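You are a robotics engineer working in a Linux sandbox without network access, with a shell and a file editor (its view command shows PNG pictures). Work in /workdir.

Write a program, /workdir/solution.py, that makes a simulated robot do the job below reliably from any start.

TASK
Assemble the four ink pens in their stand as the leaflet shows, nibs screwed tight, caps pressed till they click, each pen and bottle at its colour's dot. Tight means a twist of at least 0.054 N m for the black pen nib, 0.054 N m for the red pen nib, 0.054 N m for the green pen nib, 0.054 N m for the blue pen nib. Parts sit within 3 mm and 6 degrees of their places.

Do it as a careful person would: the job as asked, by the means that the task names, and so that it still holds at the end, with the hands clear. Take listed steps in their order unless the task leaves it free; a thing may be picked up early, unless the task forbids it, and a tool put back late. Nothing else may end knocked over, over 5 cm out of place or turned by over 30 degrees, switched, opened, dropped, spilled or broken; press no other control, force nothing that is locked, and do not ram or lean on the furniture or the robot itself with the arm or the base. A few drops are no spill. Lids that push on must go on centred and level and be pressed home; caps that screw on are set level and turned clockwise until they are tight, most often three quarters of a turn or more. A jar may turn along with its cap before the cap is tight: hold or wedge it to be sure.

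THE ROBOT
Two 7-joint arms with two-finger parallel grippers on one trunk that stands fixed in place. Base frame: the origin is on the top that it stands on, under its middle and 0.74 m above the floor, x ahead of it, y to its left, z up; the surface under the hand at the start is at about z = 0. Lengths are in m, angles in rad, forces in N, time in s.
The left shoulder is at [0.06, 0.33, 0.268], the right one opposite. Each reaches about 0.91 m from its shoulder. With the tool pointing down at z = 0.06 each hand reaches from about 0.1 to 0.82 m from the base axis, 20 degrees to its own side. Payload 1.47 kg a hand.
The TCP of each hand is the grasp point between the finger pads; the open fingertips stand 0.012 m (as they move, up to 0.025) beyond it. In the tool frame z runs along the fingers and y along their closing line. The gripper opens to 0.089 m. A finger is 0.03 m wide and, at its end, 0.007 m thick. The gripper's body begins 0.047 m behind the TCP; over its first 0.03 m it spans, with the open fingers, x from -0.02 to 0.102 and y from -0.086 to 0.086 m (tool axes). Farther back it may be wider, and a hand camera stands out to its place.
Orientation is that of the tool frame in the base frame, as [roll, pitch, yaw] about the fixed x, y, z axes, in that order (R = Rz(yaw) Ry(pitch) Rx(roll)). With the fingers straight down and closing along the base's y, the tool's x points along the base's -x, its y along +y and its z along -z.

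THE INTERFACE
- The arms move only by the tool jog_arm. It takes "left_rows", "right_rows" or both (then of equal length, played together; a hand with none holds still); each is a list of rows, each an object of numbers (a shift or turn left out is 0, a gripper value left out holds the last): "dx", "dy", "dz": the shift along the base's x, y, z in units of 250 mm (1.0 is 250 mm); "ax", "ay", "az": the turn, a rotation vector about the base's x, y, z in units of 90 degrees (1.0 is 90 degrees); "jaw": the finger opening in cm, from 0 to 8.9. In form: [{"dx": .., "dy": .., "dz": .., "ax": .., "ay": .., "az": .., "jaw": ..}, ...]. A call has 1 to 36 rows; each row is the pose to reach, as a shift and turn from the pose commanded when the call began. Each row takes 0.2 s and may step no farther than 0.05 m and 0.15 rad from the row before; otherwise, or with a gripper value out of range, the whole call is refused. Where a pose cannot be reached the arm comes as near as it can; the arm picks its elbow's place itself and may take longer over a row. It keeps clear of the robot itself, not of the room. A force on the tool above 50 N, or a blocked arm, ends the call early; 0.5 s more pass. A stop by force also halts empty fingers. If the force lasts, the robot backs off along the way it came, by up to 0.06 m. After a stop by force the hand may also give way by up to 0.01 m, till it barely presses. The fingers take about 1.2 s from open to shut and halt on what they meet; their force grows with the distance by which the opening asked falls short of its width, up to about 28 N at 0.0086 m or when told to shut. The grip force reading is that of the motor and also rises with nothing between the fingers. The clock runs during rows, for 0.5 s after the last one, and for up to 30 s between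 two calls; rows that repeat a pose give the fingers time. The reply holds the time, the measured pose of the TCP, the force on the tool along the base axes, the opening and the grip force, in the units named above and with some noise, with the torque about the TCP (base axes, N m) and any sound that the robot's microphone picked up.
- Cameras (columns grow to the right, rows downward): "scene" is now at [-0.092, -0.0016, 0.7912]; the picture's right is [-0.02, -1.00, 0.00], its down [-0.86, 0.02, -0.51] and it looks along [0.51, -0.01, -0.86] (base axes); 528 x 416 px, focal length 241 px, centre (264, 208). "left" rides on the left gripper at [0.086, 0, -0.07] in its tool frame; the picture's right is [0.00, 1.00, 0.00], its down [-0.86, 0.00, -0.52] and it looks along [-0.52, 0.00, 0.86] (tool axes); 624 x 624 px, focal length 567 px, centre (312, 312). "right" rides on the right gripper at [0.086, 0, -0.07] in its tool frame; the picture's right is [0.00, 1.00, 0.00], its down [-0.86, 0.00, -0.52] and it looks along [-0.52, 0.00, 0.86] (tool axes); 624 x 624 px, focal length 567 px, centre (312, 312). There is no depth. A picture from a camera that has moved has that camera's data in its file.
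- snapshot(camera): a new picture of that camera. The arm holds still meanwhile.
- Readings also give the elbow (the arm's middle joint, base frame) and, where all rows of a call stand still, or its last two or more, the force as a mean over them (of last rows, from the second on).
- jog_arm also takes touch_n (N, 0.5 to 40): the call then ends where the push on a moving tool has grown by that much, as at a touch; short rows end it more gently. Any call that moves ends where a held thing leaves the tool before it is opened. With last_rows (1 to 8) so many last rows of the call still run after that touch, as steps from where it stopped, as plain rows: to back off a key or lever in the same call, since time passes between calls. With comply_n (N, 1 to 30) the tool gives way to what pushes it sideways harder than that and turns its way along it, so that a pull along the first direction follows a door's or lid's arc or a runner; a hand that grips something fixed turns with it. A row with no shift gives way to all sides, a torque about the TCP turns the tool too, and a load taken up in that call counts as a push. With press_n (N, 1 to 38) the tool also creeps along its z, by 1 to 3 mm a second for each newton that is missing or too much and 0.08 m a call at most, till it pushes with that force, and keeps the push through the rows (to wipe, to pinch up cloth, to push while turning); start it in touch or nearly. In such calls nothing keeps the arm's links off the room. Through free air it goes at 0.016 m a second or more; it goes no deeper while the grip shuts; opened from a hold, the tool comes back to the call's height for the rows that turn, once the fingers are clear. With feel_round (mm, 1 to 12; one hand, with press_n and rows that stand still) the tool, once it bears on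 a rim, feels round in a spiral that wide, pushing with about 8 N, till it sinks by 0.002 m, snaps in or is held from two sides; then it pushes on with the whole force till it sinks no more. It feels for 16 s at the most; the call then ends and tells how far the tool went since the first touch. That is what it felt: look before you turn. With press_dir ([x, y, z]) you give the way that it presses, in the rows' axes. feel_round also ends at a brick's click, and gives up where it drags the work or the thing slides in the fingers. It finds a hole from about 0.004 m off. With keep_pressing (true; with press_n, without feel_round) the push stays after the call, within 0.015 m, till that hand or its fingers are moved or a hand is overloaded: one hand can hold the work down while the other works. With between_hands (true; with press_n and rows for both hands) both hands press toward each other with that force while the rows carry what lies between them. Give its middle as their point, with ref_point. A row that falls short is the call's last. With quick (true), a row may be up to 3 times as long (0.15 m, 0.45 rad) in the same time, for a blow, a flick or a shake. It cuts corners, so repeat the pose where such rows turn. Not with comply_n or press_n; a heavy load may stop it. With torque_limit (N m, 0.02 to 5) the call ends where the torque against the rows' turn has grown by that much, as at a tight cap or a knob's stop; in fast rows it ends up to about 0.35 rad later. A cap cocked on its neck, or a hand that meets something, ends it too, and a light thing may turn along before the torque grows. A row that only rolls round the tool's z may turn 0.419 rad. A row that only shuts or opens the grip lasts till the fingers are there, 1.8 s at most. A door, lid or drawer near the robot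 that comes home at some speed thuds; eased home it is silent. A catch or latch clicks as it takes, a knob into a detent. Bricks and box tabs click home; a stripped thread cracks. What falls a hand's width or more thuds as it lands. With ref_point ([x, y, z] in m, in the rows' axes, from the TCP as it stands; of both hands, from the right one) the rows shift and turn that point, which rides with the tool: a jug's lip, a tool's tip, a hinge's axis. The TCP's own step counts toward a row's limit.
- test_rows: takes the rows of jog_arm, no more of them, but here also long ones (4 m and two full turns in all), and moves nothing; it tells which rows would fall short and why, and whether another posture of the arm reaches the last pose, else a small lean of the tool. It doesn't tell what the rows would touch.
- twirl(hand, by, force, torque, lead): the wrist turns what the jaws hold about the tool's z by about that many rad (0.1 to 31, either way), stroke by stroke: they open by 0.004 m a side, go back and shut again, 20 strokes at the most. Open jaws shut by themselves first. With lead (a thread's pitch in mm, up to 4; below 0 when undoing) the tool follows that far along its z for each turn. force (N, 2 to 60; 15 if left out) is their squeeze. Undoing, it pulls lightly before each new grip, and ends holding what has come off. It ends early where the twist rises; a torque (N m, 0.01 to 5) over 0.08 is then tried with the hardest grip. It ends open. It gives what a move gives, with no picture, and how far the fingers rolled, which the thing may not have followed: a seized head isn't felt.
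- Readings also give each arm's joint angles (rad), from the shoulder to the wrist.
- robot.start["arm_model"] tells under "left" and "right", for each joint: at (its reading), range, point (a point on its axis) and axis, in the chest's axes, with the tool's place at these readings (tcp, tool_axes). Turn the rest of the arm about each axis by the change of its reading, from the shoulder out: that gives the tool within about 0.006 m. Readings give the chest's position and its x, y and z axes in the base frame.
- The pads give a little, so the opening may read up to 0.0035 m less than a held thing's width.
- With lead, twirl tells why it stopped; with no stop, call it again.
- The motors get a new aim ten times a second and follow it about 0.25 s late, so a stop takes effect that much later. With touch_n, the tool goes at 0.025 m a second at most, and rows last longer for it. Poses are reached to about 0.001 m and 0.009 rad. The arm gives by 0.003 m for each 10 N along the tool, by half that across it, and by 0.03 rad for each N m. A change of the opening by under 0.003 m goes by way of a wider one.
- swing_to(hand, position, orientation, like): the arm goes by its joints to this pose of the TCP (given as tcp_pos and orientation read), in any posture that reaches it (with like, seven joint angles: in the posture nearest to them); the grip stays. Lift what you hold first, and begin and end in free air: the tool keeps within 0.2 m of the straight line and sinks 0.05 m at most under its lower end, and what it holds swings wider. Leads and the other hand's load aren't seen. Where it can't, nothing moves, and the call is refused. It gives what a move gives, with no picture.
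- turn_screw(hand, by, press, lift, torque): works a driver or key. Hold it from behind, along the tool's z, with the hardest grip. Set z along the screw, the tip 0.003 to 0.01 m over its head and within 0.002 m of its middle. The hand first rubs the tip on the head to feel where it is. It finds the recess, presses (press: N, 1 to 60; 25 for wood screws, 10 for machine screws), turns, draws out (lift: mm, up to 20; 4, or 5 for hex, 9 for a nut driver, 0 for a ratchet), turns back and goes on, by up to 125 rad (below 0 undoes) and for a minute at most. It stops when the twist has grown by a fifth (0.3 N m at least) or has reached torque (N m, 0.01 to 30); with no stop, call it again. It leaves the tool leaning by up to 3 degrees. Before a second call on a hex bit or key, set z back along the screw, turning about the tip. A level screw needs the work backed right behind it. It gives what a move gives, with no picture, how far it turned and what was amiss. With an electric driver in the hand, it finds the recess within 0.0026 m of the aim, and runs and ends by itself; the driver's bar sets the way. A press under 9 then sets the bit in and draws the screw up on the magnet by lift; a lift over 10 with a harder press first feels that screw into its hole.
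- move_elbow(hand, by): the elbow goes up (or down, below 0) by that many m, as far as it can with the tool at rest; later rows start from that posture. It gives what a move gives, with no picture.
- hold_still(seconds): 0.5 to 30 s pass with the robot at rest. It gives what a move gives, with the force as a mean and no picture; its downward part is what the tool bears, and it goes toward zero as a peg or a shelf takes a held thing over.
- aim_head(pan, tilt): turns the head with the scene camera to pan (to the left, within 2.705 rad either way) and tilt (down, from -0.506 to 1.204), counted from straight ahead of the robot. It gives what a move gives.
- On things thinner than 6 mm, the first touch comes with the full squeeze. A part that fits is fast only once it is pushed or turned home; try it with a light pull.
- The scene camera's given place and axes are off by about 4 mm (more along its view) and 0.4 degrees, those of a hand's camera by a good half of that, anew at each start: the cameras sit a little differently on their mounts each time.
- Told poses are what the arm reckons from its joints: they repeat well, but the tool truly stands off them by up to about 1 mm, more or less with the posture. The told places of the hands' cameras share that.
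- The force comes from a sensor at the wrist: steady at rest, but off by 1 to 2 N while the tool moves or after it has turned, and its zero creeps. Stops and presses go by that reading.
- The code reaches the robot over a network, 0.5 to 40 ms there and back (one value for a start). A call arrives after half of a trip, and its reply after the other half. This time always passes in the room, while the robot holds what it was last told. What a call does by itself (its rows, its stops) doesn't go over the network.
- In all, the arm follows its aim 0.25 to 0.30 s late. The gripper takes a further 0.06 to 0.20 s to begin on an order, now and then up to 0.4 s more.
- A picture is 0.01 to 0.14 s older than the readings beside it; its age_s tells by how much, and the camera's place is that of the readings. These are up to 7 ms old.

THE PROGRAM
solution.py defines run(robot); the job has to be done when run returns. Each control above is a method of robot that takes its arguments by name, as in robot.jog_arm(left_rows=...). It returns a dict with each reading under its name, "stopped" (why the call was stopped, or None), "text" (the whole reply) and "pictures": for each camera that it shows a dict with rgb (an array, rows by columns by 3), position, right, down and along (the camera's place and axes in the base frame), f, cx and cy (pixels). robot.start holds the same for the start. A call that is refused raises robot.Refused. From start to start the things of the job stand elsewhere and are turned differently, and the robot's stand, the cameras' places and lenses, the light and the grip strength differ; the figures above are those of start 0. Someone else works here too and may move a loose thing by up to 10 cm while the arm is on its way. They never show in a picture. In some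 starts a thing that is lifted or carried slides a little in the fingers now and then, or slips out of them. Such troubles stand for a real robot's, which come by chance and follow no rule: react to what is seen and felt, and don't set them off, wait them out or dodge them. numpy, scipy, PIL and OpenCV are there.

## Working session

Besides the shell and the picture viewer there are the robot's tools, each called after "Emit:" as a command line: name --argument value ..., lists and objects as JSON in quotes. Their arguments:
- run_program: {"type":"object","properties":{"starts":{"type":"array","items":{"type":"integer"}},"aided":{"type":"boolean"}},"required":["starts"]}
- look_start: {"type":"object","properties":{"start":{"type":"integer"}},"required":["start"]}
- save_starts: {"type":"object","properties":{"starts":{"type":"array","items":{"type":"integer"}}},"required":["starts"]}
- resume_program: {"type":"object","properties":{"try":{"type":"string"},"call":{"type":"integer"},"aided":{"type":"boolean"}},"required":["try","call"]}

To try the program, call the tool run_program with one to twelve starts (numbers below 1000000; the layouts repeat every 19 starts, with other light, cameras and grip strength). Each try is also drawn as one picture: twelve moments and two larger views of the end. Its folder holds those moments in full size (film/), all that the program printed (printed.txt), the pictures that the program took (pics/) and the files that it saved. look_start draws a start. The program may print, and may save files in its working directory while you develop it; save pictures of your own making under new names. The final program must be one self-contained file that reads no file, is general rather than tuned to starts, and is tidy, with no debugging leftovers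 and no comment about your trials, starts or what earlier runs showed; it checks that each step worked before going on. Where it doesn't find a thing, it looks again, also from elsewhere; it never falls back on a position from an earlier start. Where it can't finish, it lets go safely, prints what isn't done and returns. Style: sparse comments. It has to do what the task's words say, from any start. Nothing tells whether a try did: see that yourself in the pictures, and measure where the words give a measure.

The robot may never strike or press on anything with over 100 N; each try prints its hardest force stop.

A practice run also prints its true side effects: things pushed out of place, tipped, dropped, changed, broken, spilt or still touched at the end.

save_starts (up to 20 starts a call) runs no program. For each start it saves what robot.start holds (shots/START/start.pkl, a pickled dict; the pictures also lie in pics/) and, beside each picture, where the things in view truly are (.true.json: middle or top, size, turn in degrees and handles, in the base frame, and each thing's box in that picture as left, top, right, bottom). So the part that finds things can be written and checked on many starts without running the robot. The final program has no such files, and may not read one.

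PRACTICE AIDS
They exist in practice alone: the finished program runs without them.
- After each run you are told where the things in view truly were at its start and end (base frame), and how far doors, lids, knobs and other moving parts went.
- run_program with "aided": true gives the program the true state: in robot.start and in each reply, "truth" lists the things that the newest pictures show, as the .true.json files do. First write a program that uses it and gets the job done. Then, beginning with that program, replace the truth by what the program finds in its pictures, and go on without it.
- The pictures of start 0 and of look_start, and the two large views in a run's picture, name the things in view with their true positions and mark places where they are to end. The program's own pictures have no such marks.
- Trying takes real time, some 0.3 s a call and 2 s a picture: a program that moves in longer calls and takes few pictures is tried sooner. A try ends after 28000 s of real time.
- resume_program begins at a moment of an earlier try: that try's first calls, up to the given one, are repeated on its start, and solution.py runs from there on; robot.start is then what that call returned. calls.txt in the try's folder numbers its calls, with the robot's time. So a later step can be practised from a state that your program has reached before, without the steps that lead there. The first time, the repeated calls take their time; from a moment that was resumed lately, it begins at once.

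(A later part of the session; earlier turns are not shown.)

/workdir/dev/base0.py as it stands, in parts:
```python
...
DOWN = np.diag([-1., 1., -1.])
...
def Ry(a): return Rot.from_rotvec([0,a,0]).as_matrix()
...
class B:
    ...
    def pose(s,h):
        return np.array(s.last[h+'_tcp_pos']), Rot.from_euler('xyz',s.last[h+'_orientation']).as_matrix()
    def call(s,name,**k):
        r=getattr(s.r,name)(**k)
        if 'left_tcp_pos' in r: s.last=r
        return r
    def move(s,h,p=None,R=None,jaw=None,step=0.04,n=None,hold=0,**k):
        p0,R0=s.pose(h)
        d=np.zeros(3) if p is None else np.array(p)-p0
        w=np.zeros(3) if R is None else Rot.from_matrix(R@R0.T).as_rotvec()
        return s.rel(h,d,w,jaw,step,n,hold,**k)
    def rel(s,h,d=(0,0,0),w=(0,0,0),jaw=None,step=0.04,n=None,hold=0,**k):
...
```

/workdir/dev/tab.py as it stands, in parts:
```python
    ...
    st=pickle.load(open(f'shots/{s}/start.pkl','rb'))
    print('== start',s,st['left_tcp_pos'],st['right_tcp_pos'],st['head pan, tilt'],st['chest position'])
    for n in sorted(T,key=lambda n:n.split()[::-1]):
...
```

View /workdir/pics/a.png

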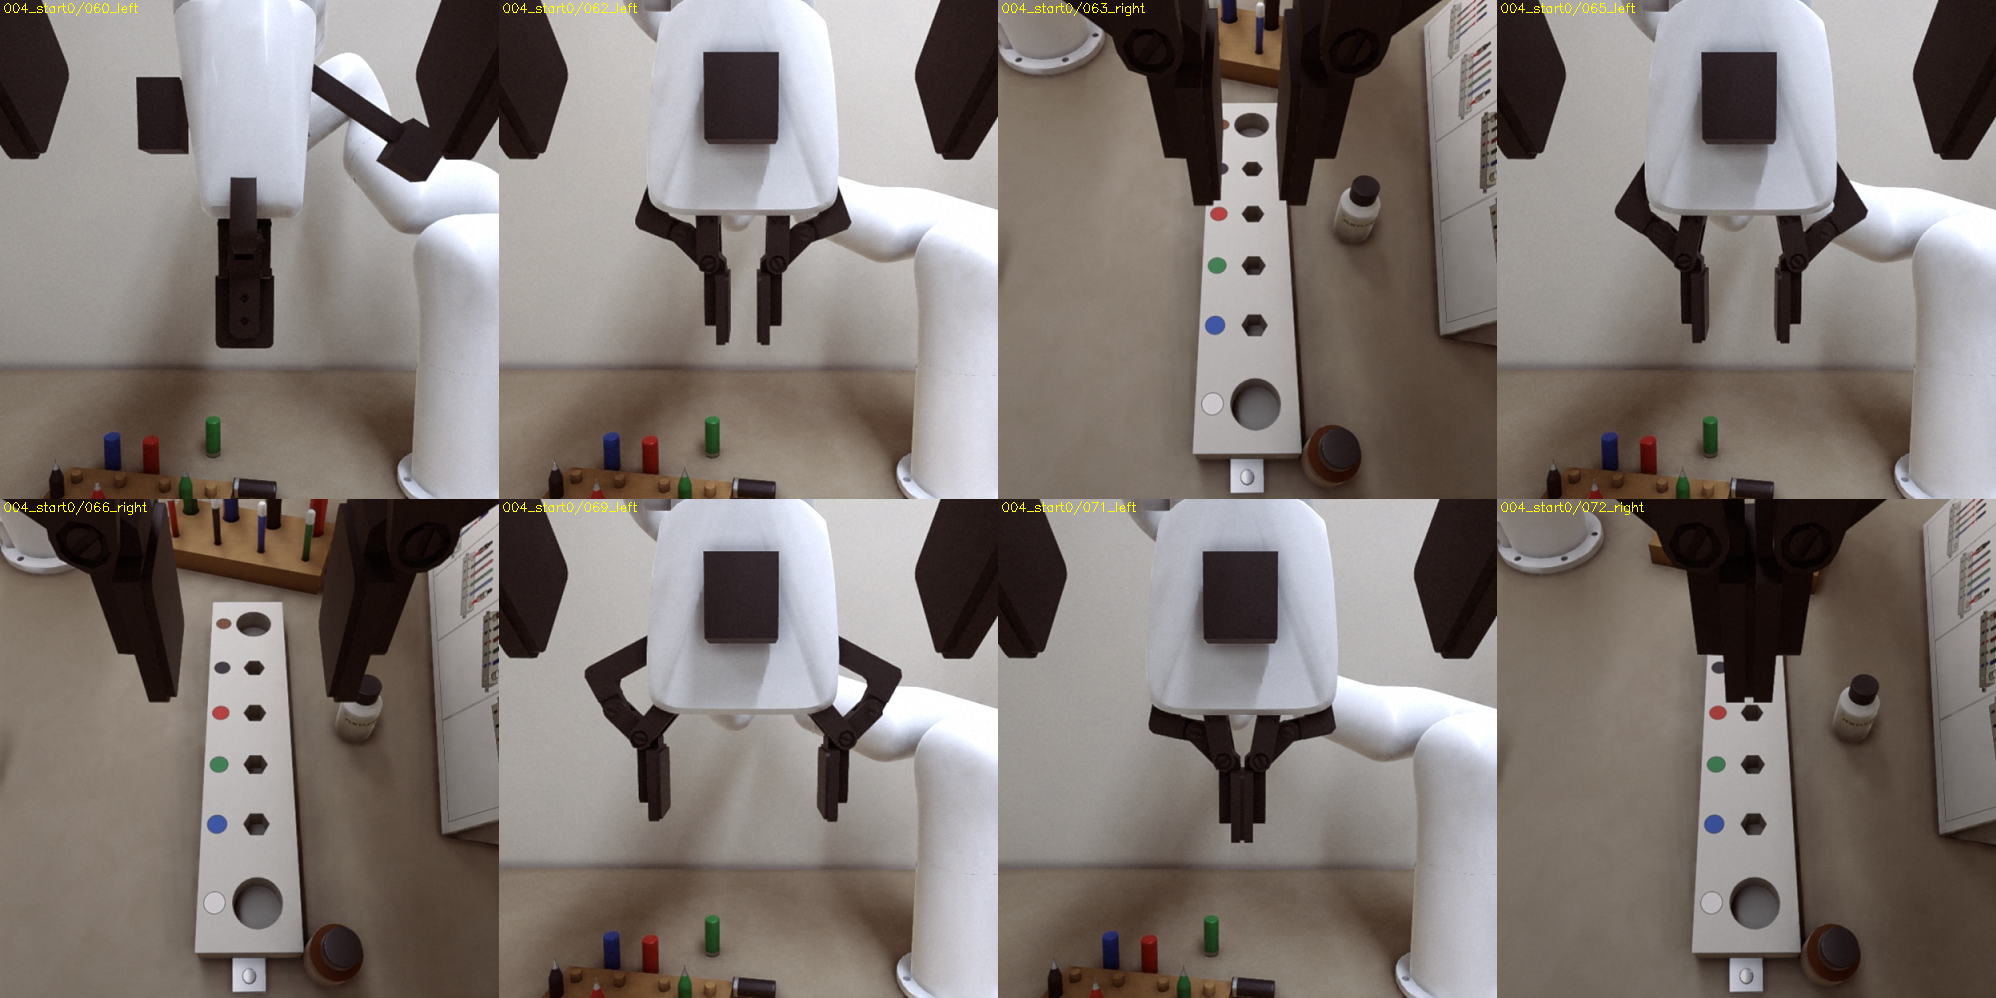

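View /workdir/pics/b.png

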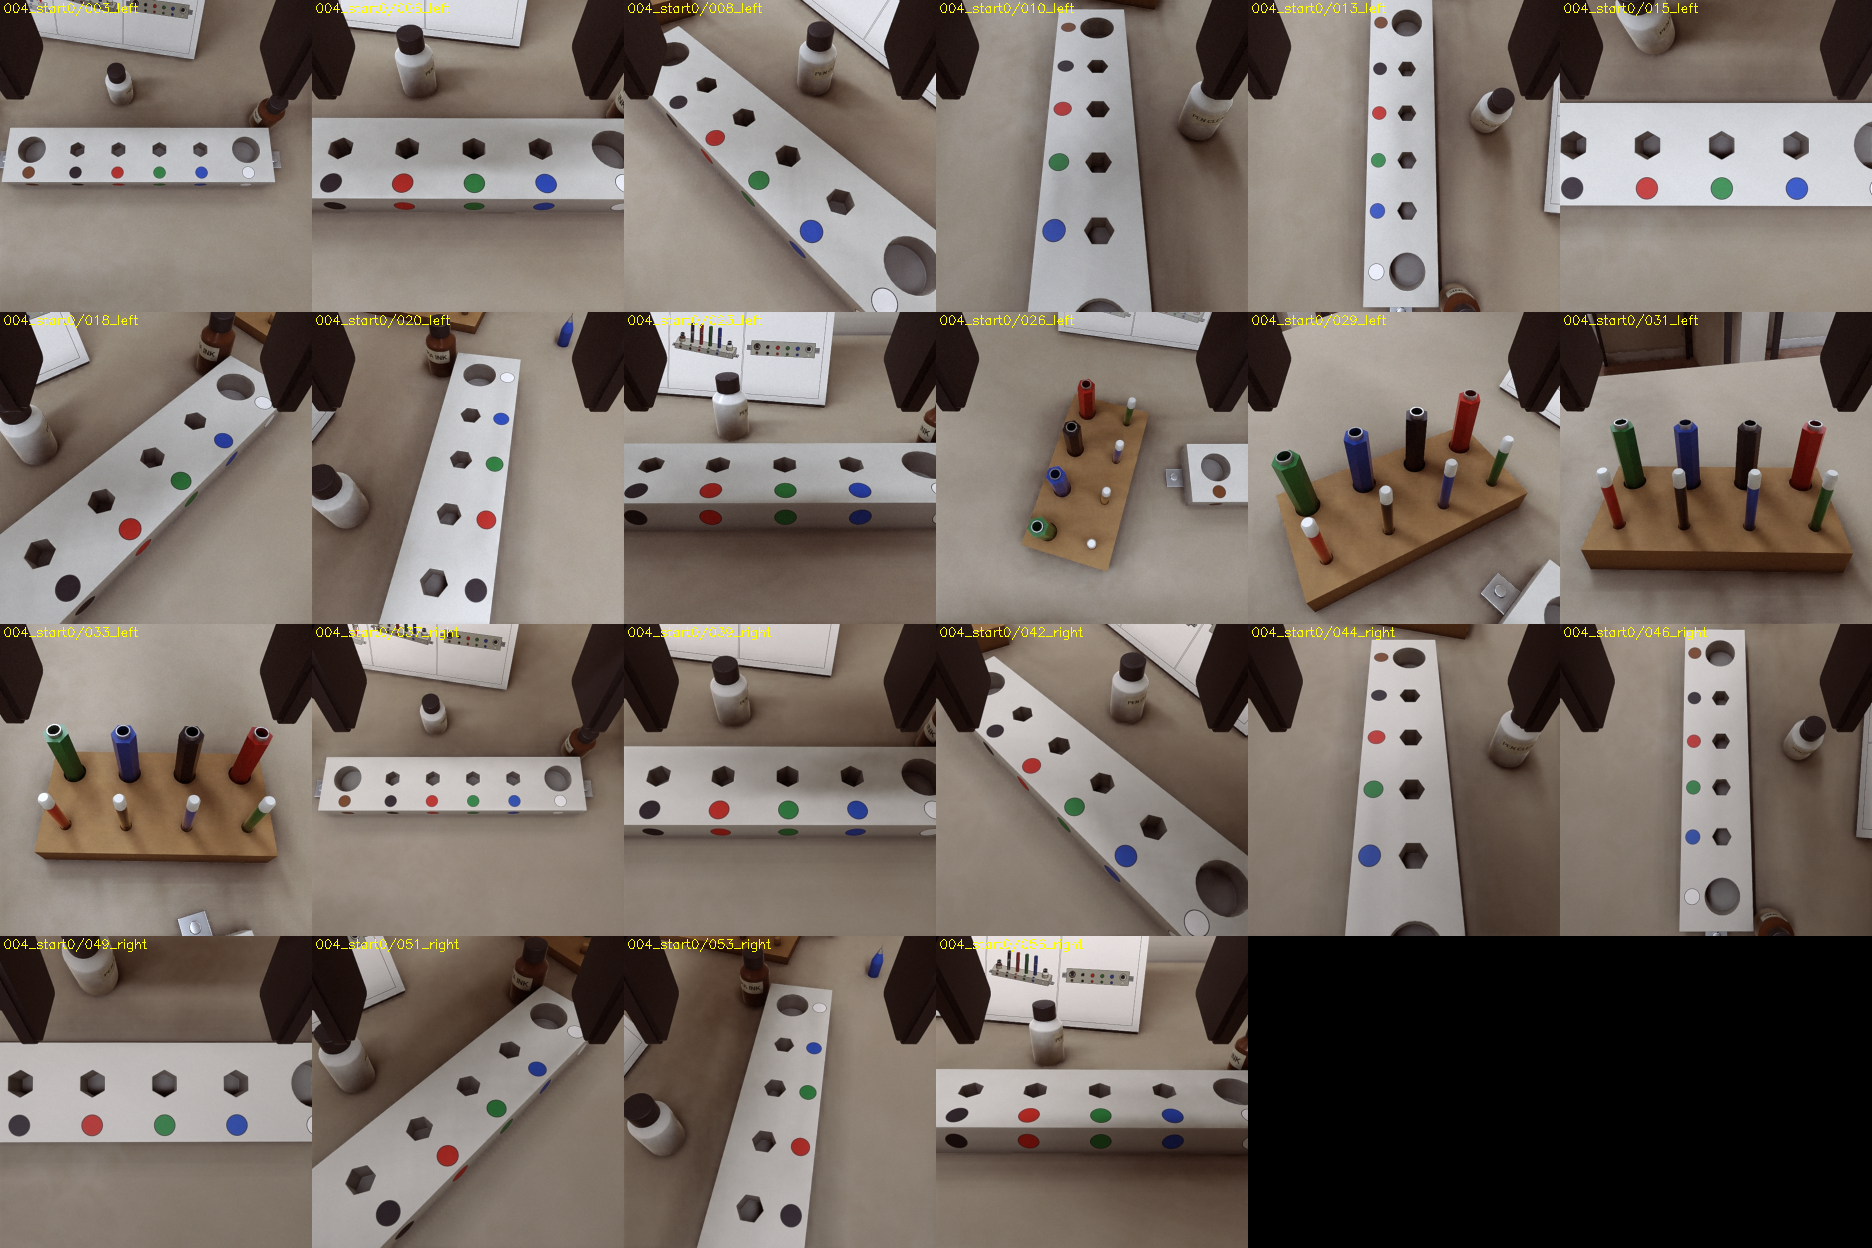

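```bash
cd /workdir; cat > dev/vis0.py <<'E'
import numpy as np, cv2, json, glob
from scipy.spatial.transform import Rotation as Rot
from scipy.optimize import least_squares
from scipy.ndimage import map_coordinates
np.set_printoptions(precision=4,suppress=True,linewidth=200)
def Rz(a): return Rot.from_rotvec([0,0,a]).as_matrix()
class View:
    def __init__(s,f):
        j=json.load(open(f[:-4]+'.json')); s.name=f
        s.rgb=cv2.imread(f)[:,:,::-1].copy()
        s.pos0=np.array(j['position']); M=np.array([j['right'],j['down'],j['along']]).T
        s.R0=Rot.from_matrix(M).as_matrix(); s.f=j['f']; s.c=np.array([j['cx'],j['cy']])-0.5
        s.pos=s.pos0;s.R=s.R0; s.hand='left' if 'left' in f else 'right'; s.k=0
        s.img=cv2.GaussianBlur(s.rgb.astype(np.float32),(0,0),0.8)
    def mount(s,m):
        s.pos=s.pos0+s.R0@m[:3]; s.R=s.R0@Rot.from_rotvec(m[3:6]).as_matrix()
    def proj(s,P):
        q=(np.asarray(P)-s.pos)@s.R
        x=q[...,:2]/q[...,2:]
        return s.c+s.f*x*(1+s.k*(x**2).sum(-1,keepdims=True))
    def ray(s,uv):
        uv=np.asarray(uv,float); return np.concatenate([(uv-s.c)/s.f,np.ones(uv.shape[:-1]+(1,))],-1)@s.R.T
    def plane(s,uv,z):
        d=s.ray(uv); return s.pos+d*((z-s.pos[2])/d[...,2:])
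    def sample(s,uv):
        return cv2.remap(s.img,uv[...,0].astype(np.float32),uv[...,1].astype(np.float32),cv2.INTER_LINEAR,borderMode=cv2.BORDER_REPLICATE)
    def ortho(s,o,a,b,na,nb,res):
        i,j=np.meshgrid(np.arange(na),np.arange(nb))
        P=np.array(o)+i[...,None]*res*np.array(a)+j[...,None]*res*np.array(b)
        uv=s.proj(P).astype(np.float32)
        return cv2.remap(s.rgb,uv[...,0],uv[...,1],cv2.INTER_CUBIC)
def grid(im,step,lab=None,a0=0,b0=0,sa=1,sb=1):
    im=im.copy();o=im.copy()
    for k,x in enumerate(range(0,im.shape[1],step)):
        cv2.line(o,(x,0),(x,im.shape[0]),(0,255,255),1)
    for k,y in enumerate(range(0,im.shape[0],step)):
        cv2.line(o,(0,y),(im.shape[1],y),(0,255,255),1)
    im=cv2.addWeighted(im,0.7,o,0.3,0)
    if lab:
        for k,x in enumerate(range(0,im.shape[1],step)): cv2.putText(im,str(a0+sa*k*lab),(x+1,10),0,0.35,(255,255,0),1)
        for k,y in enumerate(range(0,im.shape[0],step)): cv2.putText(im,str(b0+sb*k*lab),(1,y-2),0,0.35,(255,255,0),1)
    return im
def save(n,im): cv2.imwrite(f'/workdir/pics/{n}.png',np.ascontiguousarray(im[:,:,::-1]))
E
cat > dev/t1.py <<'E'
from vis0 import *
v=View('/workdir/runs/004_start0/pics/003_left.png')
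a=grid(v.ortho([0.36,0.22,0.03],[0,-1,0],[-1,0,0],1680,480,0.00025),40,10,220,360,-1,-1)
save('a',a)
E
cd dev; python3 t1.py
```

```text
(no output)
```

View /workdir/pics/a.png

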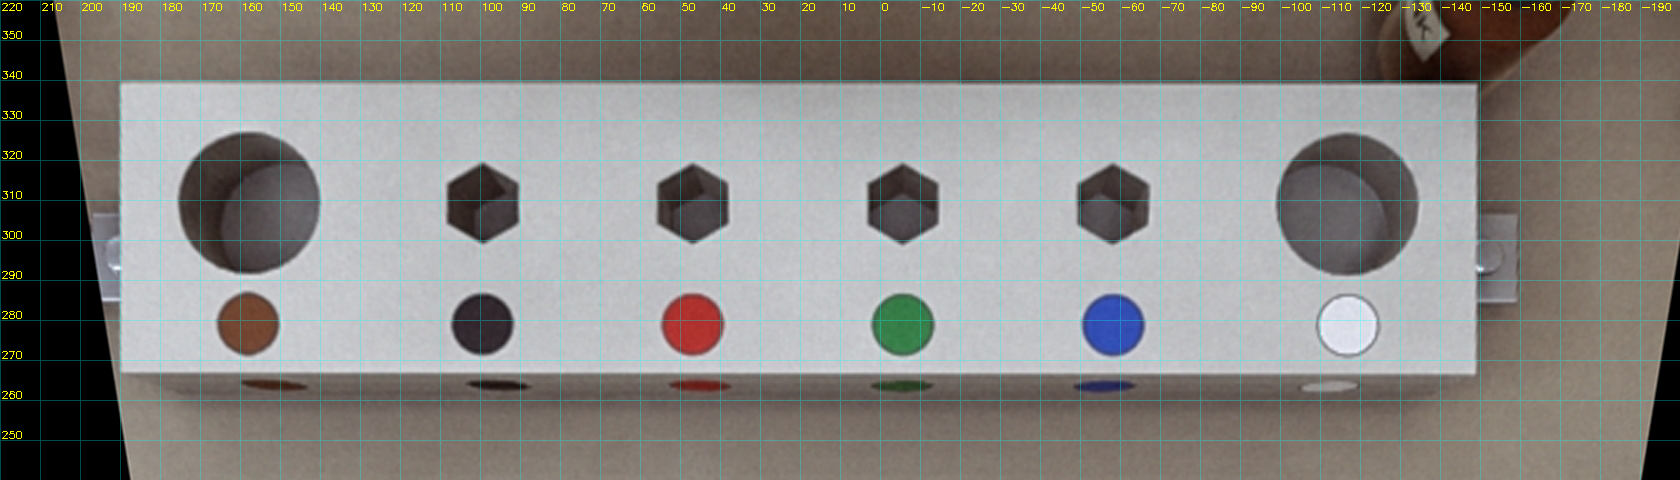

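```bash
cd /workdir/dev; cat > t2.py <<'E'
from vis0 import *
fs=sorted(glob.glob('/workdir/runs/004_start0/pics/*.png'))[3:]
V=[View(f) for f in fs[:9]+fs[13:22]]
# stand frame: x away from dots, y to the left
def model(g):
    pitch,by,dx,af,rb,rd,x1,x0,L,dz=g
    P=[];N=[]
    for y in (np.arange(4)-1.5)*pitch:
        for k in range(6):
            a=np.pi/2+k*np.pi/3;n=np.array([np.cos(a),np.sin(a),0]);t=np.array([-n[1],n[0],0])
            for u in(-.003,0,.003): P.append([0,y,0]+n*af/2+t*u);N.append(n)
    for a in np.arange(16)*np.pi/8:
        n=np.array([np.cos(a),np.sin(a),0])
        for y in(-by,by): P.append([0,y,0]+n*rb);N.append(n)
        for y in list((np.arange(4)-1.5)*pitch)+[by]: P.append([-dx,y,dz]+n*rd);N.append(n)
    for y in np.linspace(-.16,.16,20):
        P+= [[x1,y,0],[x0,y,0]];N+=[[-1,0,0],[1,0,0]]
    for x in np.linspace(-.035,.025,6):
        P+= [[x,L,0],[x,-L,0]];N+=[[0,-1,0],[0,1,0]]
    return np.array(P),np.array(N)
def edges(v,P,N,rng):
    T=np.cross([0,0,1],N)
    uv=v.proj(P);t=v.proj(P+T*1e-4)-uv;n=np.stack([t[:,1],-t[:,0]],1);n/=np.linalg.norm(n,axis=1,keepdims=True)
    n*=np.sign(((v.proj(P+N*1e-4)-uv)*n).sum(1))[:,None]
    s=np.arange(-rng-1,rng+1.01,0.5)
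    pr=v.sample(uv[:,None]+s[None,:,None]*n[:,None]).mean(-1)
    g=pr[:,2:]-pr[:,:-2];i=g[:,1:-1].argmax(1)+1;r=np.arange(len(i))
    a,b,c=g[r,i-1],g[r,i],g[r,i+1]
    off=s[i+1]+0.5*0.5*(a-c)/np.minimum(a-2*b+c,-1e-6)
    ok=(b>6)&(b>=a)&(b>=c)&(uv>8).all(1)&(uv<615).all(1)&~((uv[:,1]>390)&(np.abs(uv[:,0]-312)>185))
    return ok,uv+off[:,None]*n,n
g0=np.array([.052,.136,.030,.018,.0175,.0078,.03,-.042,.168,0])
def world(x,h):
    P,N=model(x[8:18]);q=x[:4] if h=='left' else x[4:8];R=Rz(q[3]);return P@R.T+q[:3],N@R.T
x=np.r_[.309,.021,.03,0,.309,.021,.03,0,g0,np.zeros(12),0,0,0]
def setv(x):
    for v in V: v.mount(x[18:24] if v.hand=='left' else x[24:30]); v.k=x[30]; v.f=567*(1+x[31])
for it,rng in enumerate([9,7,4,2,2,2]):
    setv(x);W={h:world(x,h) for h in('left','right')}
    E=[edges(v,*W[v.hand],rng) for v in V]
    w=1e5 if it<5 else 1
    def res(x,split=False):
        setv(x);W={h:world(x,h) for h in('left','right')}
        r=[((v.proj(W[v.hand][0][ok])-q[ok])*n[ok]).sum(1)+x[32] for v,(ok,q,n) in zip(V,E)]
        return r if split else np.concatenate(r+[x[18:30]*100,x[30:32]*w])
    x=least_squares(res,x,loss='soft_l1',f_scale=0.5,x_scale=0.001,max_nfev=12).x
    if it>=4:
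        print(x[:8]*1000,'\n',x[8:18]*1000,'\n',x[18:30]*1000,x[30:]); print([round(float(np.median(abs(r))*1.48),2) for r in res(x,True)])
        # per view shift
        for v,(ok,q,n) in zip(V,E):
            P=world(x,v.hand)[0][ok]
            s=least_squares(lambda d:((v.proj(P+d)-q[ok])*n[ok]).sum(1)+x[32],np.zeros(3),loss='soft_l1',f_scale=.3,x_scale=.001)
            if it==4: print(v.name[-13:],np.round(s.x*1000,2),round(np.median(abs(s.fun))*1.48,2))
        if it==4: np.save('cal0.npy',x)
E
python3 t2.py
```

```text
[306.319   18.7962  28.5588   0.4725 305.8946  20.6397  26.9906  -1.892 ] 
 [ 51.969  135.9013  29.9798  17.8094  17.6973   7.8325  29.8251 -41.8155 167.7467   0.4562] 
 [-2.183  -1.5816  4.0413  3.257   1.3433 -1.5981  0.5866 -0.6681 -2.1655 -4.4031 -2.0405  3.5794] [-0.     -0.     -0.2763]
[0.45, 0.3, 0.24, 0.51, 0.37, 0.79, 0.3, 0.39, 0.18, 0.42, 1.1, 0.55, 0.57, 0.26, 0.37, 0.52, 0.95, 0.35]
/003_left.png [ 0.2  -0.1   0.19] 0.15
/006_left.png [0.04 0.06 0.11] 0.16
/008_left.png [-0.07 -0.02  0.21] 0.16
/010_left.png [ 0.09  0.01 -0.37] 0.23
/013_left.png [-0.13 -0.18  0.01] 0.19
/015_left.png [ 0.03  0.32 -0.03] 0.2
/018_left.png [-0.1  -0.03 -0.02] 0.11
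/020_left.png [-0.16  0.03  0.16] 0.14
/023_left.png [ 0.04  0.03 -0.02] 0.18
037_right.png [-0.21 -0.01 -0.15] 0.13
039_right.png [-0.28 -0.16 -0.24] 0.16
042_right.png [-0.11  0.04 -0.29] 0.2
044_right.png [ 0.22  0.33 -0.12] 0.18
046_right.png [0.02 0.12 0.08] 0.17
049_right.png [ 0.07 -0.08  0.23] 0.2
051_right.png [0.02 0.25 0.14] 0.21
053_right.png [ 0.15 -0.14  0.54] 0.21
056_right.png [ 0.28 -0.   -0.12] 0.21
[306.3174  18.8192  28.5618   0.6469 305.8953  20.6635  26.9951  -1.8364] 
 [ 52.0083 136.058   29.9988  17.8307  17.7349   7.8419  29.847  -41.8401 167.9669   0.4589] 
 [-2.1714 -1.573   4.163   3.3052  1.2912 -1.75    0.5953 -0.6529 -2.0287 -4.3438 -2.0684  3.5479] [-0.003  -0.001  -0.2841]
[0.43, 0.3, 0.22, 0.52, 0.36, 0.76, 0.31, 0.38, 0.19, 0.44, 1.11, 0.58, 0.55, 0.26, 0.35, 0.51, 0.96, 0.35]
```

```bash
cd /workdir/dev; cat > t3.py <<'E'
from vis0 import *
x=np.load('cal0.npy')
out=[]
off=x[:3]-x[4:7]
for n,yy in(('060',0.0145),('062',0.015),('065',0.015),('069',0.015),('071',0.015)):
    v=View(f'/workdir/runs/004_start0/pics/{n}_left.png'); v.mount(x[18:24])
    G=(np.array([0.3002,-0.1008,0.2794]) if n=='060' else np.array([0.3005,-0.1006,0.2805]))+off
    w=190 if n=='060' else 100
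    o=G+[0.08 if n=='060' else 0.01,yy,0.13]
    im=v.ortho(o,[-1,0,0],[0,0,-1],w*3,165*3,0.001/3)
    im=(255*(im/255.)**0.6).astype(np.uint8)
    out.append(grid(im,30,10,-80 if n=='060' else -10,-130))
save('a',np.hstack(out))
E
python3 t3.py
```

```text
(no output)
```

View /workdir/pics/a.png

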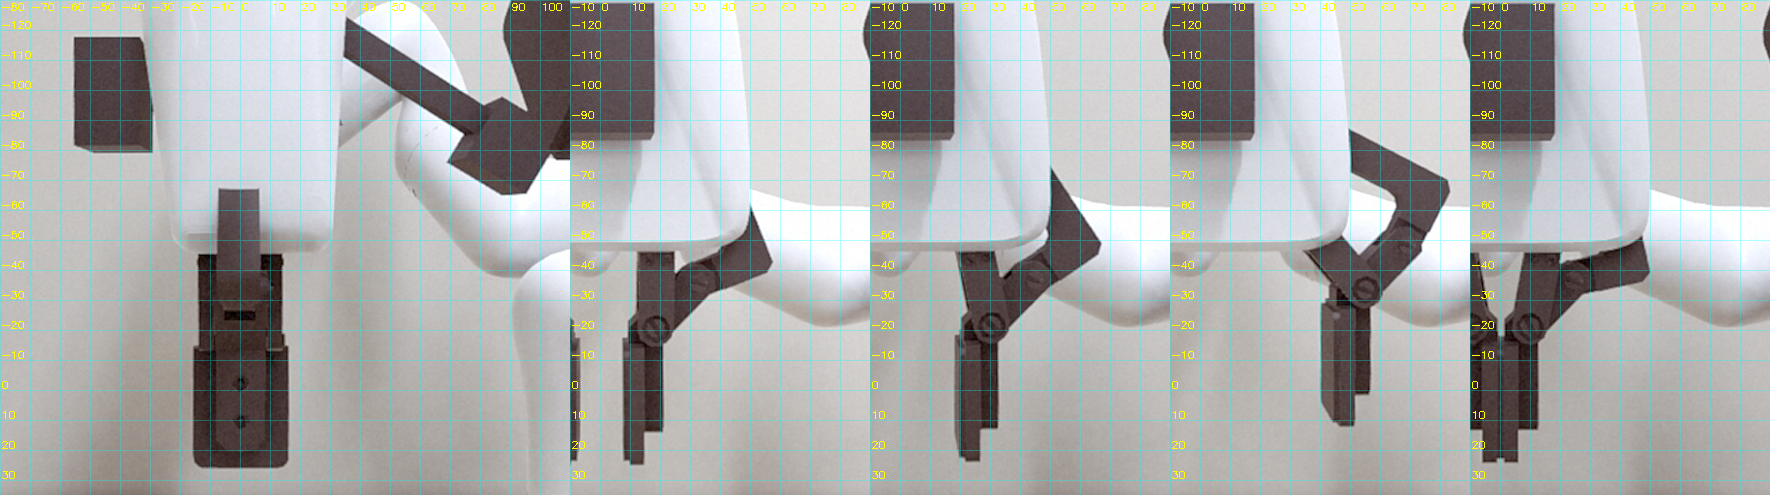

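```bash
cd /workdir
cat dev/base0.py - > solution.py <<'E'
CAM=np.array([0.086,0,-0.07]); TIP=0.0245
def view(target,yaw,el,dist):
    R=Rz(yaw)@Ry(-(el-0.5436))@DOWN
    al=R@np.array([-0.5172,0,0.8559])
    return np.array(target)-al*dist-R@CAM,R
def run(robot):
    b=B(robot); log=open('log.txt','w')
    def pr(*a): print(*a,file=log,flush=True)
    def go(h,p,R,jaw=None,fine=0,**k):
        p=np.array(p)
        for i in range(fine+1):
            r=b.move(h,p,R,jaw=jaw,**k)
            q,Q=b.pose(h)
            pr(h,i,np.round(p,3),np.round((q-p)*1000,1),np.round(Rot.from_matrix(Q@R.T).as_rotvec()*1000),r['stopped'],r[h+'_ft_force'],r[h+'_opening'],r[h+'_finger_force'],r['t'])
        return r
    def snap(h,tag):
        r=b.snap(h); pickle.dump((r['pictures'][h],b.last),open(f'{tag}_{h}.pkl','wb'))
    def show(h,o,tag,xy,ztip,yaw,w):
        R=Rz(yaw)@DOWN; z=ztip+TIP
        go(h,[*xy,0.16],R,jaw=w+0.014,hold=2); snap(h,tag+'_over')
        go(h,[*xy,z],R,fine=3,step=0.02); snap(h,tag+'_at')
        r=b.rel(h,jaw=0.0); pr(r['text']); snap(h,tag+'_shut')
        go(h,[*xy,0.2],R,step=0.02)
        G=np.array([0.28,0.1 if h=='left' else -0.1,0.24])
        go(h,G,Rz(yaw)@DOWN)
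        go(h,G,Rz(1.57 if h=='left' else -1.57)@DOWN,fine=1); snap(h,tag+'_held'); snap(o,tag+'_held')
        go(h,[*xy,0.2],R)
        go(h,[*xy,z+0.03],R,fine=2)
        r=go(h,[*xy,z-0.002],R,step=0.003,touch_n=4); pr(r['text'][:300])
        b.rel(h,jaw=w+0.014)
        go(h,[*xy,0.16],R)
    go('right',*view([0.28,0.1,0.215],1.57-6.283,1.5,0.19)) if 0 else None
    p,R=view([0.28,0.1,0.21],1.57,1.5,0.19)
    r=b.call('swing_to',hand='right',position=list(p),orientation=list(Rot.from_matrix(R).as_euler('xyz')),like=[1,0,0,2,0,1,2.4]); pr(r['text'])
    show('left','right','barrel',[0.380,0.310],0.062,np.radians(-16),0.017)
    show('left','right','cart',[0.366,0.260],0.062,np.radians(-16),0.009)
    r=b.call('swing_to',hand='right',position=[0.33,-0.25,0.25],orientation=list(Rot.from_matrix(Rz(-0.5)@DOWN).as_euler('xyz')),like=[0.3,-0.5,0,2.3,0,1.3,-2.4]); pr(r['text'])
    go('left',[0.3,0.2,0.28],DOWN)
    p,R=view([0.28,-0.1,0.22],-1.57,1.5,0.17)
    r=b.call('swing_to',hand='left',position=list(p),orientation=list(Rot.from_matrix(R).as_euler('xyz')),like=[1,0,0,2,0,1,2.4]); pr(r['text'])
    show('right','left','nib',[0.210,-0.224],0.006,-0.3,0.015)
    show('right','left','cap',[0.344,-0.398],0.02,-0.8,0.02)
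    show('right','left','bottle',[0.355,-0.149],0.052,0,0.024)
E
```

```text
(no output)
```

Emit:
run_program --starts '[0]'

```text
start 0: the program ran to its end; ended at 149 s after 114 calls; force stops 0; side effects: none; picture: runs/005_start0/film.png
truly, at the start (base frame, m): black pen barrel middle [0.33, 0.325, 0.048], turned -106.0 degrees; black ink cartridge middle [0.266, 0.29, 0.044], turned -106.0 degrees; red pen barrel middle [0.38, 0.31, 0.048], turned -106.0 degrees; red ink cartridge middle [0.216, 0.305, 0.044], turned -106.0 degrees; green pen barrel middle [0.231, 0.354, 0.048], turned -106.0 degrees; green ink cartridge middle [0.366, 0.26, 0.044], turned -106.0 degrees; blue pen barrel middle [0.281, 0.34, 0.048], turned -106.0 degrees; blue ink cartridge middle [0.316, 0.275, 0.044], turned -106.0 degrees; sepia ink bottle middle [0.355, -0.149, 0.032], turned 148.0 degrees; pen cleaner bottle middle [0.398, 0.048, 0.032], turned 14.0 degrees; black pen nib middle [0.505, -0.3, 0.033], turned -33.0 degrees; black pen cap middle [0.291, -0.314, 0.01], turned 82.0 degrees; red pen nib middle [0.449, -0.266, 0.033], turned -98.0 degrees; red pen cap middle [0.414, -0.35, 0.024], turned 29.0 degrees; green pen nib middle [0.364, -0.288, 0.033], turned -177.0 degrees; green pen cap middle [0.344, -0.398, 0.024], turned -158.0 degrees
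truly, at the end (base frame, m): black pen barrel middle [0.33, 0.325, 0.048], turned -106.0 degrees; black ink cartridge middle [0.266, 0.29, 0.044], turned -106.0 degrees; red ink cartridge middle [0.216, 0.305, 0.044], turned -106.0 degrees; green pen barrel middle [0.231, 0.354, 0.048], turned -106.0 degrees; green ink cartridge middle [0.365, 0.261, 0.044], turned -132.0 degrees; blue pen barrel middle [0.28, 0.34, 0.048], turned -106.0 degrees; sepia ink bottle middle [0.355, -0.149, 0.032], turned 150.0 degrees; pen cleaner bottle middle [0.398, 0.048, 0.032], turned 14.0 degrees; black pen nib middle [0.505, -0.3, 0.033], turned -33.0 degrees; black pen cap middle [0.291, -0.314, 0.01], turned 82.0 degrees; red pen nib middle [0.449, -0.266, 0.033], turned -98.0 degrees; red pen cap middle [0.414, -0.35, 0.024], turned 29.0 degrees; green pen nib middle [0.364, -0.288, 0.033], turned -177.0 degrees; green pen cap middle [0.344, -0.398, 0.024], turned -158.0 degrees; blue pen cap middle [0.462, -0.358, 0.024], turned 86.0 degrees; nib holder middle [0.42, -0.288, 0.011], turned -98.0 degrees
```

```bash
cd /workdir/runs/005_start0; ls | tr '\n' ' '; L=$(find . -name log.txt); grep -E "^(left|right) [0-9]" $L | cut -c1-150 | head -52; grep -E "opening|finger" $L | grep -v 0.089 | tr '\n' ' ' | cut -c1-900; grep -vE "^(left|right|t:|chest|head)" $L
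python3 - <<'E'
import pickle,cv2,numpy as np,glob
rows=[]
for suf in ('held_O','held_H','at_H'):
    r=[]
    for t,h,o in(('barrel','left','right'),('cart','left','right'),('nib','right','left'),('cap','right','left'),('bottle','right','left')):
        f=glob.glob(f"**/{t}_{suf.replace('O',o).replace('H',h)}.pkl",recursive=True)[0]
        r.append(pickle.load(open(f,'rb'))[0]['rgb'][::-1,::-1,::-1][:520,132:492])
    rows.append(np.hstack(r))
cv2.imwrite('/workdir/pics/a.png',np.vstack(rows))
E
```

```text
barrel_at_left.pkl barrel_held_left.pkl barrel_held_right.pkl barrel_over_left.pkl barrel_shut_left.pkl bottle_at_right.pkl bottle_held_left.pkl bottle_held_right.pkl bottle_over_right.pkl bottle_shut_right.pkl calls.txt cap_at_right.pkl cap_held_left.pkl cap_held_right.pkl cap_over_right.pkl cap_shut_right.pkl cart_at_left.pkl cart_held_left.pkl cart_held_right.pkl cart_over_left.pkl cart_shut_left.pkl film film.png log.txt nib_at_right.pkl nib_held_left.pkl nib_held_right.pkl nib_over_right.pkl nib_shut_right.pkl pics printed.txt solution.py left 0 [0.38 0.31 0.16] [ 0.1  0.  -0.4] [-2.  0. -0.] None [0.4, -0.1, 0.2] 0.0304 0.1 7.5
left 0 [0.38  0.31  0.086] [-0.5  0.6  0.5] [-1.  2. -0.] None [0.5, -0.3, 0.3] 0.0304 0.2 8.9
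left 1 [0.38  0.31  0.086] [ 0.6 -0.7  0. ] [-2.  0. -0.] None [0.3, -0.4, 0.2] 0.0304 0.1 9.7
left 2 [0.38  0.31  0.086] [-0.4  0.4  0.1] [ 6.  0. -0.] None [0.7, -0.3, 0.0] 0.0304 0.0 10.6
left 3 [0.38  0.31  0.086] [ 0.9 -0.5 -0.1] [-2.  0.  1.] None [0.2, -0.6, -0.2] 0.0304 0.1 11.3
left 0 [0.38 0.31 0.2 ] [-0.6 -0.1  0.3] [-1. -5.  2.] None [0.3, -0.4, -0.2] 0.0166 27.7 14.5
left 0 [0.28 0.1  0.24] [ 0.2  0.9 -0.7] [ 2. -0.  2.] None [0.3, -0.1, -0.4] 0.0166 28.0 17.0
left 0 [0.28 0.1  0.24] [-0.4 -0.5  0. ] [ 2.  1. -2.] None [-0.2, -0.2, -0.3] 0.0166 27.7 21.2
left 1 [0.28 0.1  0.24] [ 0.7  0.3 -0.1] [ 2. -1. -1.] None [-0.2, 0.0, -0.2] 0.0166 28.1 21.9
left 0 [0.38 0.31 0.2 ] [-0.6 -0.2  0.5] [-0.  0. -1.] None [0.6, 0.1, -0.3] 0.0166 28.2 25.3
left 0 [0.38  0.31  0.116] [ 0.1  0.6 -0.3] [ 2.  1. -0.] None [0.1, 0.1, -0.6] 0.0166 27.9 26.5
left 1 [0.38  0.31  0.116] [ 0.  -0.6 -0.1] [ 2.  1. -0.] None [0.3, -0.1, -0.3] 0.0166 27.3 27.3
left 2 [0.38  0.31  0.116] [ 0.1 -0.6 -0.1] [ 2.  1. -0.] None [0.3, 0.1, -0.3] 0.0166 27.4 28.0
left 0 [0.38  0.31  0.084] [0.  0.7 1.9] [-7.  2. -0.] stopped in row 11 (left hand): the force on the tool changed by as much as was asked; the comma
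left 0 [0.38 0.31 0.16] [-0.5 -0.6  0. ] [ 0. -4. -0.] None [0.0, -0.4, -0.1] 0.0314 0.1 33.1
left 0 [0.366 0.26  0.16 ] [ 0.   0.3 -0.1] [ 1. -2.  4.] None [0.0, -0.2, 0.2] 0.023 0.0 34.5
left 0 [0.366 0.26  0.086] [0.  0.6 0.3] [0. 7. 4.] None [-0.3, -0.5, 0.4] 0.023 0.1 35.9
left 1 [0.366 0.26  0.086] [-0.3 -0.9 -0.1] [ 1. -3. -5.] None [0.0, -0.1, 0.2] 0.023 0.0 36.6
left 2 [0.366 0.26  0.086] [0.8 0.2 0. ] [ 1. -2.  4.] None [0.1, -0.2, 0.1] 0.023 0.1 37.4
left 3 [0.366 0.26  0.086] [-0.7  0.4 -0.6] [ 0.  3. -2.] None [0.1, 0.1, -0.3] 0.023 0.1 38.2
left 0 [0.366 0.26  0.2  ] [-0.9  0.3  0.5] [-0.  2. -2.] None [0.1, -0.2, -0.1] 0.0083 27.6 41.4
left 0 [0.28 0.1  0.24] [ 0.1 -1.   0.3] [-1.  0.  4.] None [0.1, -0.2, 0.6] 0.0083 27.9 42.9
left 0 [0.28 0.1  0.24] [ 0.3  0.9 -0.9] [2. 2. 1.] None [-0.6, -0.3, 0.0] 0.0083 28.2 46.3
left 1 [0.28 0.1  0.24] [ 0.4 -0.1  0.4] [ 2.  2. -1.] None [-0.7, -0.1, -0.1] 0.0083 28.0 47.0
left 0 [0.366 0.26  0.2  ] [-0.5  0.1  0.3] [ 3.  3. -0.] None [0.2, 0.0, -0.3] 0.0083 28.1 50.5
left 0 [0.366 0.26  0.116] [0.  0.  0.1] [-7.  2.  2.] None [-0.2, 0.2, -0.2] 0.0083 28.0 51.6
left 1 [0.366 0.26  0.116] [ 0.1 -0.4 -0.3] [2. 1. 2.] None [0.0, 0.1, 0.0] 0.0083 28.0 52.4
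left 2 [0.366 0.26  0.116] [ 0.1 -0.4 -0.3] [2. 1. 2.] None [-0.1, 0.2, -0.3] 0.0083 27.8 53.1
left 0 [0.366 0.26  0.084] [-0.2  0.9  1.3] [ 2. -6. -7.] stopped in row 11 (left hand): the force on the tool changed by as much as was asked; the co
left 0 [0.366 0.26  0.16 ] [ 0.  -0.2 -0.2] [-6.  2.  2.] None [-0.1, -0.3, -0.4] 0.0227 0.0 58.5
left 0 [0.3  0.2  0.28] [-0.4  0.4  0.7] [ 0. -5. -1.] None [0.1, -0.1, 0.0] 0.0227 0.0 65.0
right 0 [ 0.21  -0.224  0.16 ] [-0.3  0.1 -0.1] [-1.  0. -1.] None [-0.5, -0.6, -0.1] 0.0288 0.0 72.0
right 0 [ 0.21  -0.224  0.03 ] [ 0.1 -0.6  0.8] [-3.  3. -1.] None [-0.1, -0.3, 0.2] 0.0288 0.1 75.0
right 1 [ 0.21  -0.224  0.03 ] [ 0.5  0.4 -0.8] [-1.  2. -1.] None [-0.3, -0.6, 0.2] 0.0288 0.1 75.7
right 2 [ 0.21  -0.224  0.03 ] [0.6 0.4 0.3] [-2.  0. -1.] None [-0.1, -0.6, 0.1] 0.0288 0.0 76.5
right 3 [ 0.21  -0.224  0.03 ] [-0.6  0.1  0.2] [ 7. -7. -1.] None [-0.3, -1.0, 0.0] 0.0288 0.1 77.3
right 0 [ 0.21  -0.224  0.2  ] [-0.7 -0.3  0.4] [-1.  3. -1.] None [0.1, -0.6, 0.3] 0.0154 27.6 81.2
right 0 [ 0.28 -0.1   0.24] [ 1.3 -0.1 -0.7] [ 1.  2. -1.] None [-0.2, -0.7, 0.0] 0.0154 28.3 82.5
right 0 [ 0.28 -0.1   0.24] [-0.7  0.   1.5] [11.  0.  4.] None [-1.5, -1.6, 1.5] 0.0154 28.1 85.1
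right 1 [ 0.28 -0.1   0.24] [0.4 0.4 0.4] [ 5. -9.  1.] None [-3.5, -4.0, 4.2] 0.0154 27.9 85.8
right 0 [ 0.21  -0.224  0.2  ] [-0.3 -0.6 -2. ] [-12. -18.   3.] None [-0.4, -0.5, -0.2] 0.0154 27.8 88.5
right 0 [ 0.21  -0.224  0.06 ] [ 0.  -0.1  0.5] [ -3.   1. -10.] None [-0.2, -0.2, 0.0] 0.0154 27.6 89.8
right 1 [ 0.21  -0.224  0.06 ] [-0.2  0.   0. ] [-3.  1. -1.] None [-0.2, -0.6, 0.1] 0.0154 27.6 90.6
right 2 [ 0.21  -0.224  0.06 ] [-0.1  0.   0.2] [ 6.  0. -1.] None [-0.4, -0.4, -0.2] 0.0154 27.9 91.3
right 0 [ 0.21  -0.224  0.028] [ 0.6 -0.2  2.1] [ 6.  0. -1.] stopped in row 11 (right hand): the force on the tool changed by as much as was asked; t
right 0 [ 0.21  -0.224  0.16 ] [-0.7  0.9 -0.4] [ 5. -4.  8.] None [0.1, 0.2, 0.0] 0.0291 0.1 96.6
right 0 [ 0.344 -0.398  0.16 ] [ 0.7 -1.1  0.4] [-2.  6. -7.] None [0.0, -0.1, -0.1] 0.0339 0.1 98.7
right 0 [ 0.344 -0.398  0.044] [-0.2  0.9  0.4] [0. 3. 2.] None [-0.2, 0.2, 0.2] 0.0339 0.2 100.5
right 1 [ 0.344 -0.398  0.044] [-0.2 -0.6  0. ] [ 0. -0.  4.] None [-0.4, 0.0, 0.2] 0.0339 0.1 101.3
right 2 [ 0.344 -0.398  0.044] [-0.3  0.2 -0.2] [ 0. -7. -5.] None [-0.4, -0.1, 0.0] 0.0339 0.1 102.0
right 3 [ 0.344 -0.398  0.044] [ 0.9  0.3 -0.3] [-0.  0. -5.] None [-0.2, 0.1, 0.1] 0.0339 0.0 102.8
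right 0 [ 0.344 -0.398  0.2  ] [-0.8  0.2  0.4] [-2.  5. -3.] None [0.1, 0.3, -0.1] 0.0192 27.9 106.4
left_finger_force: 0.0 right_finger_force: 0.0 left_opening: 0.0166 left_finger_force: 28.2 right_finger_force: 0.0 left_opening: 0.0166 left_finger_force: 28.3 left_opening: 0.0083 left_finger_force: 28.3 right_finger_force: 0.1 left_opening: 0.0083 left_finger_force: 27.7 left_opening: 0.0227 left_finger_force: 0.1 right_finger_force: 0.1 left_opening: 0.0227 left_finger_force: 0.1 right_finger_force: 0.2 left_opening: 0.0227 left_finger_force: 0.0 right_opening: 0.0154 right_finger_force: 28.3 left_opening: 0.0227 left_finger_force: 0.1 left_opening: 0.0227 left_finger_force: 0.0 right_opening: 0.0192 right_finger_force: 28.0 left_opening: 0.0227 left_finger_force: 0.0 left_opening: 0.0227 left_finger_force: 0.0 right_opening: 0.0227 right_finger_force: 28.4 left_opening: 0.0227 left_finger_force: 0.2 
```

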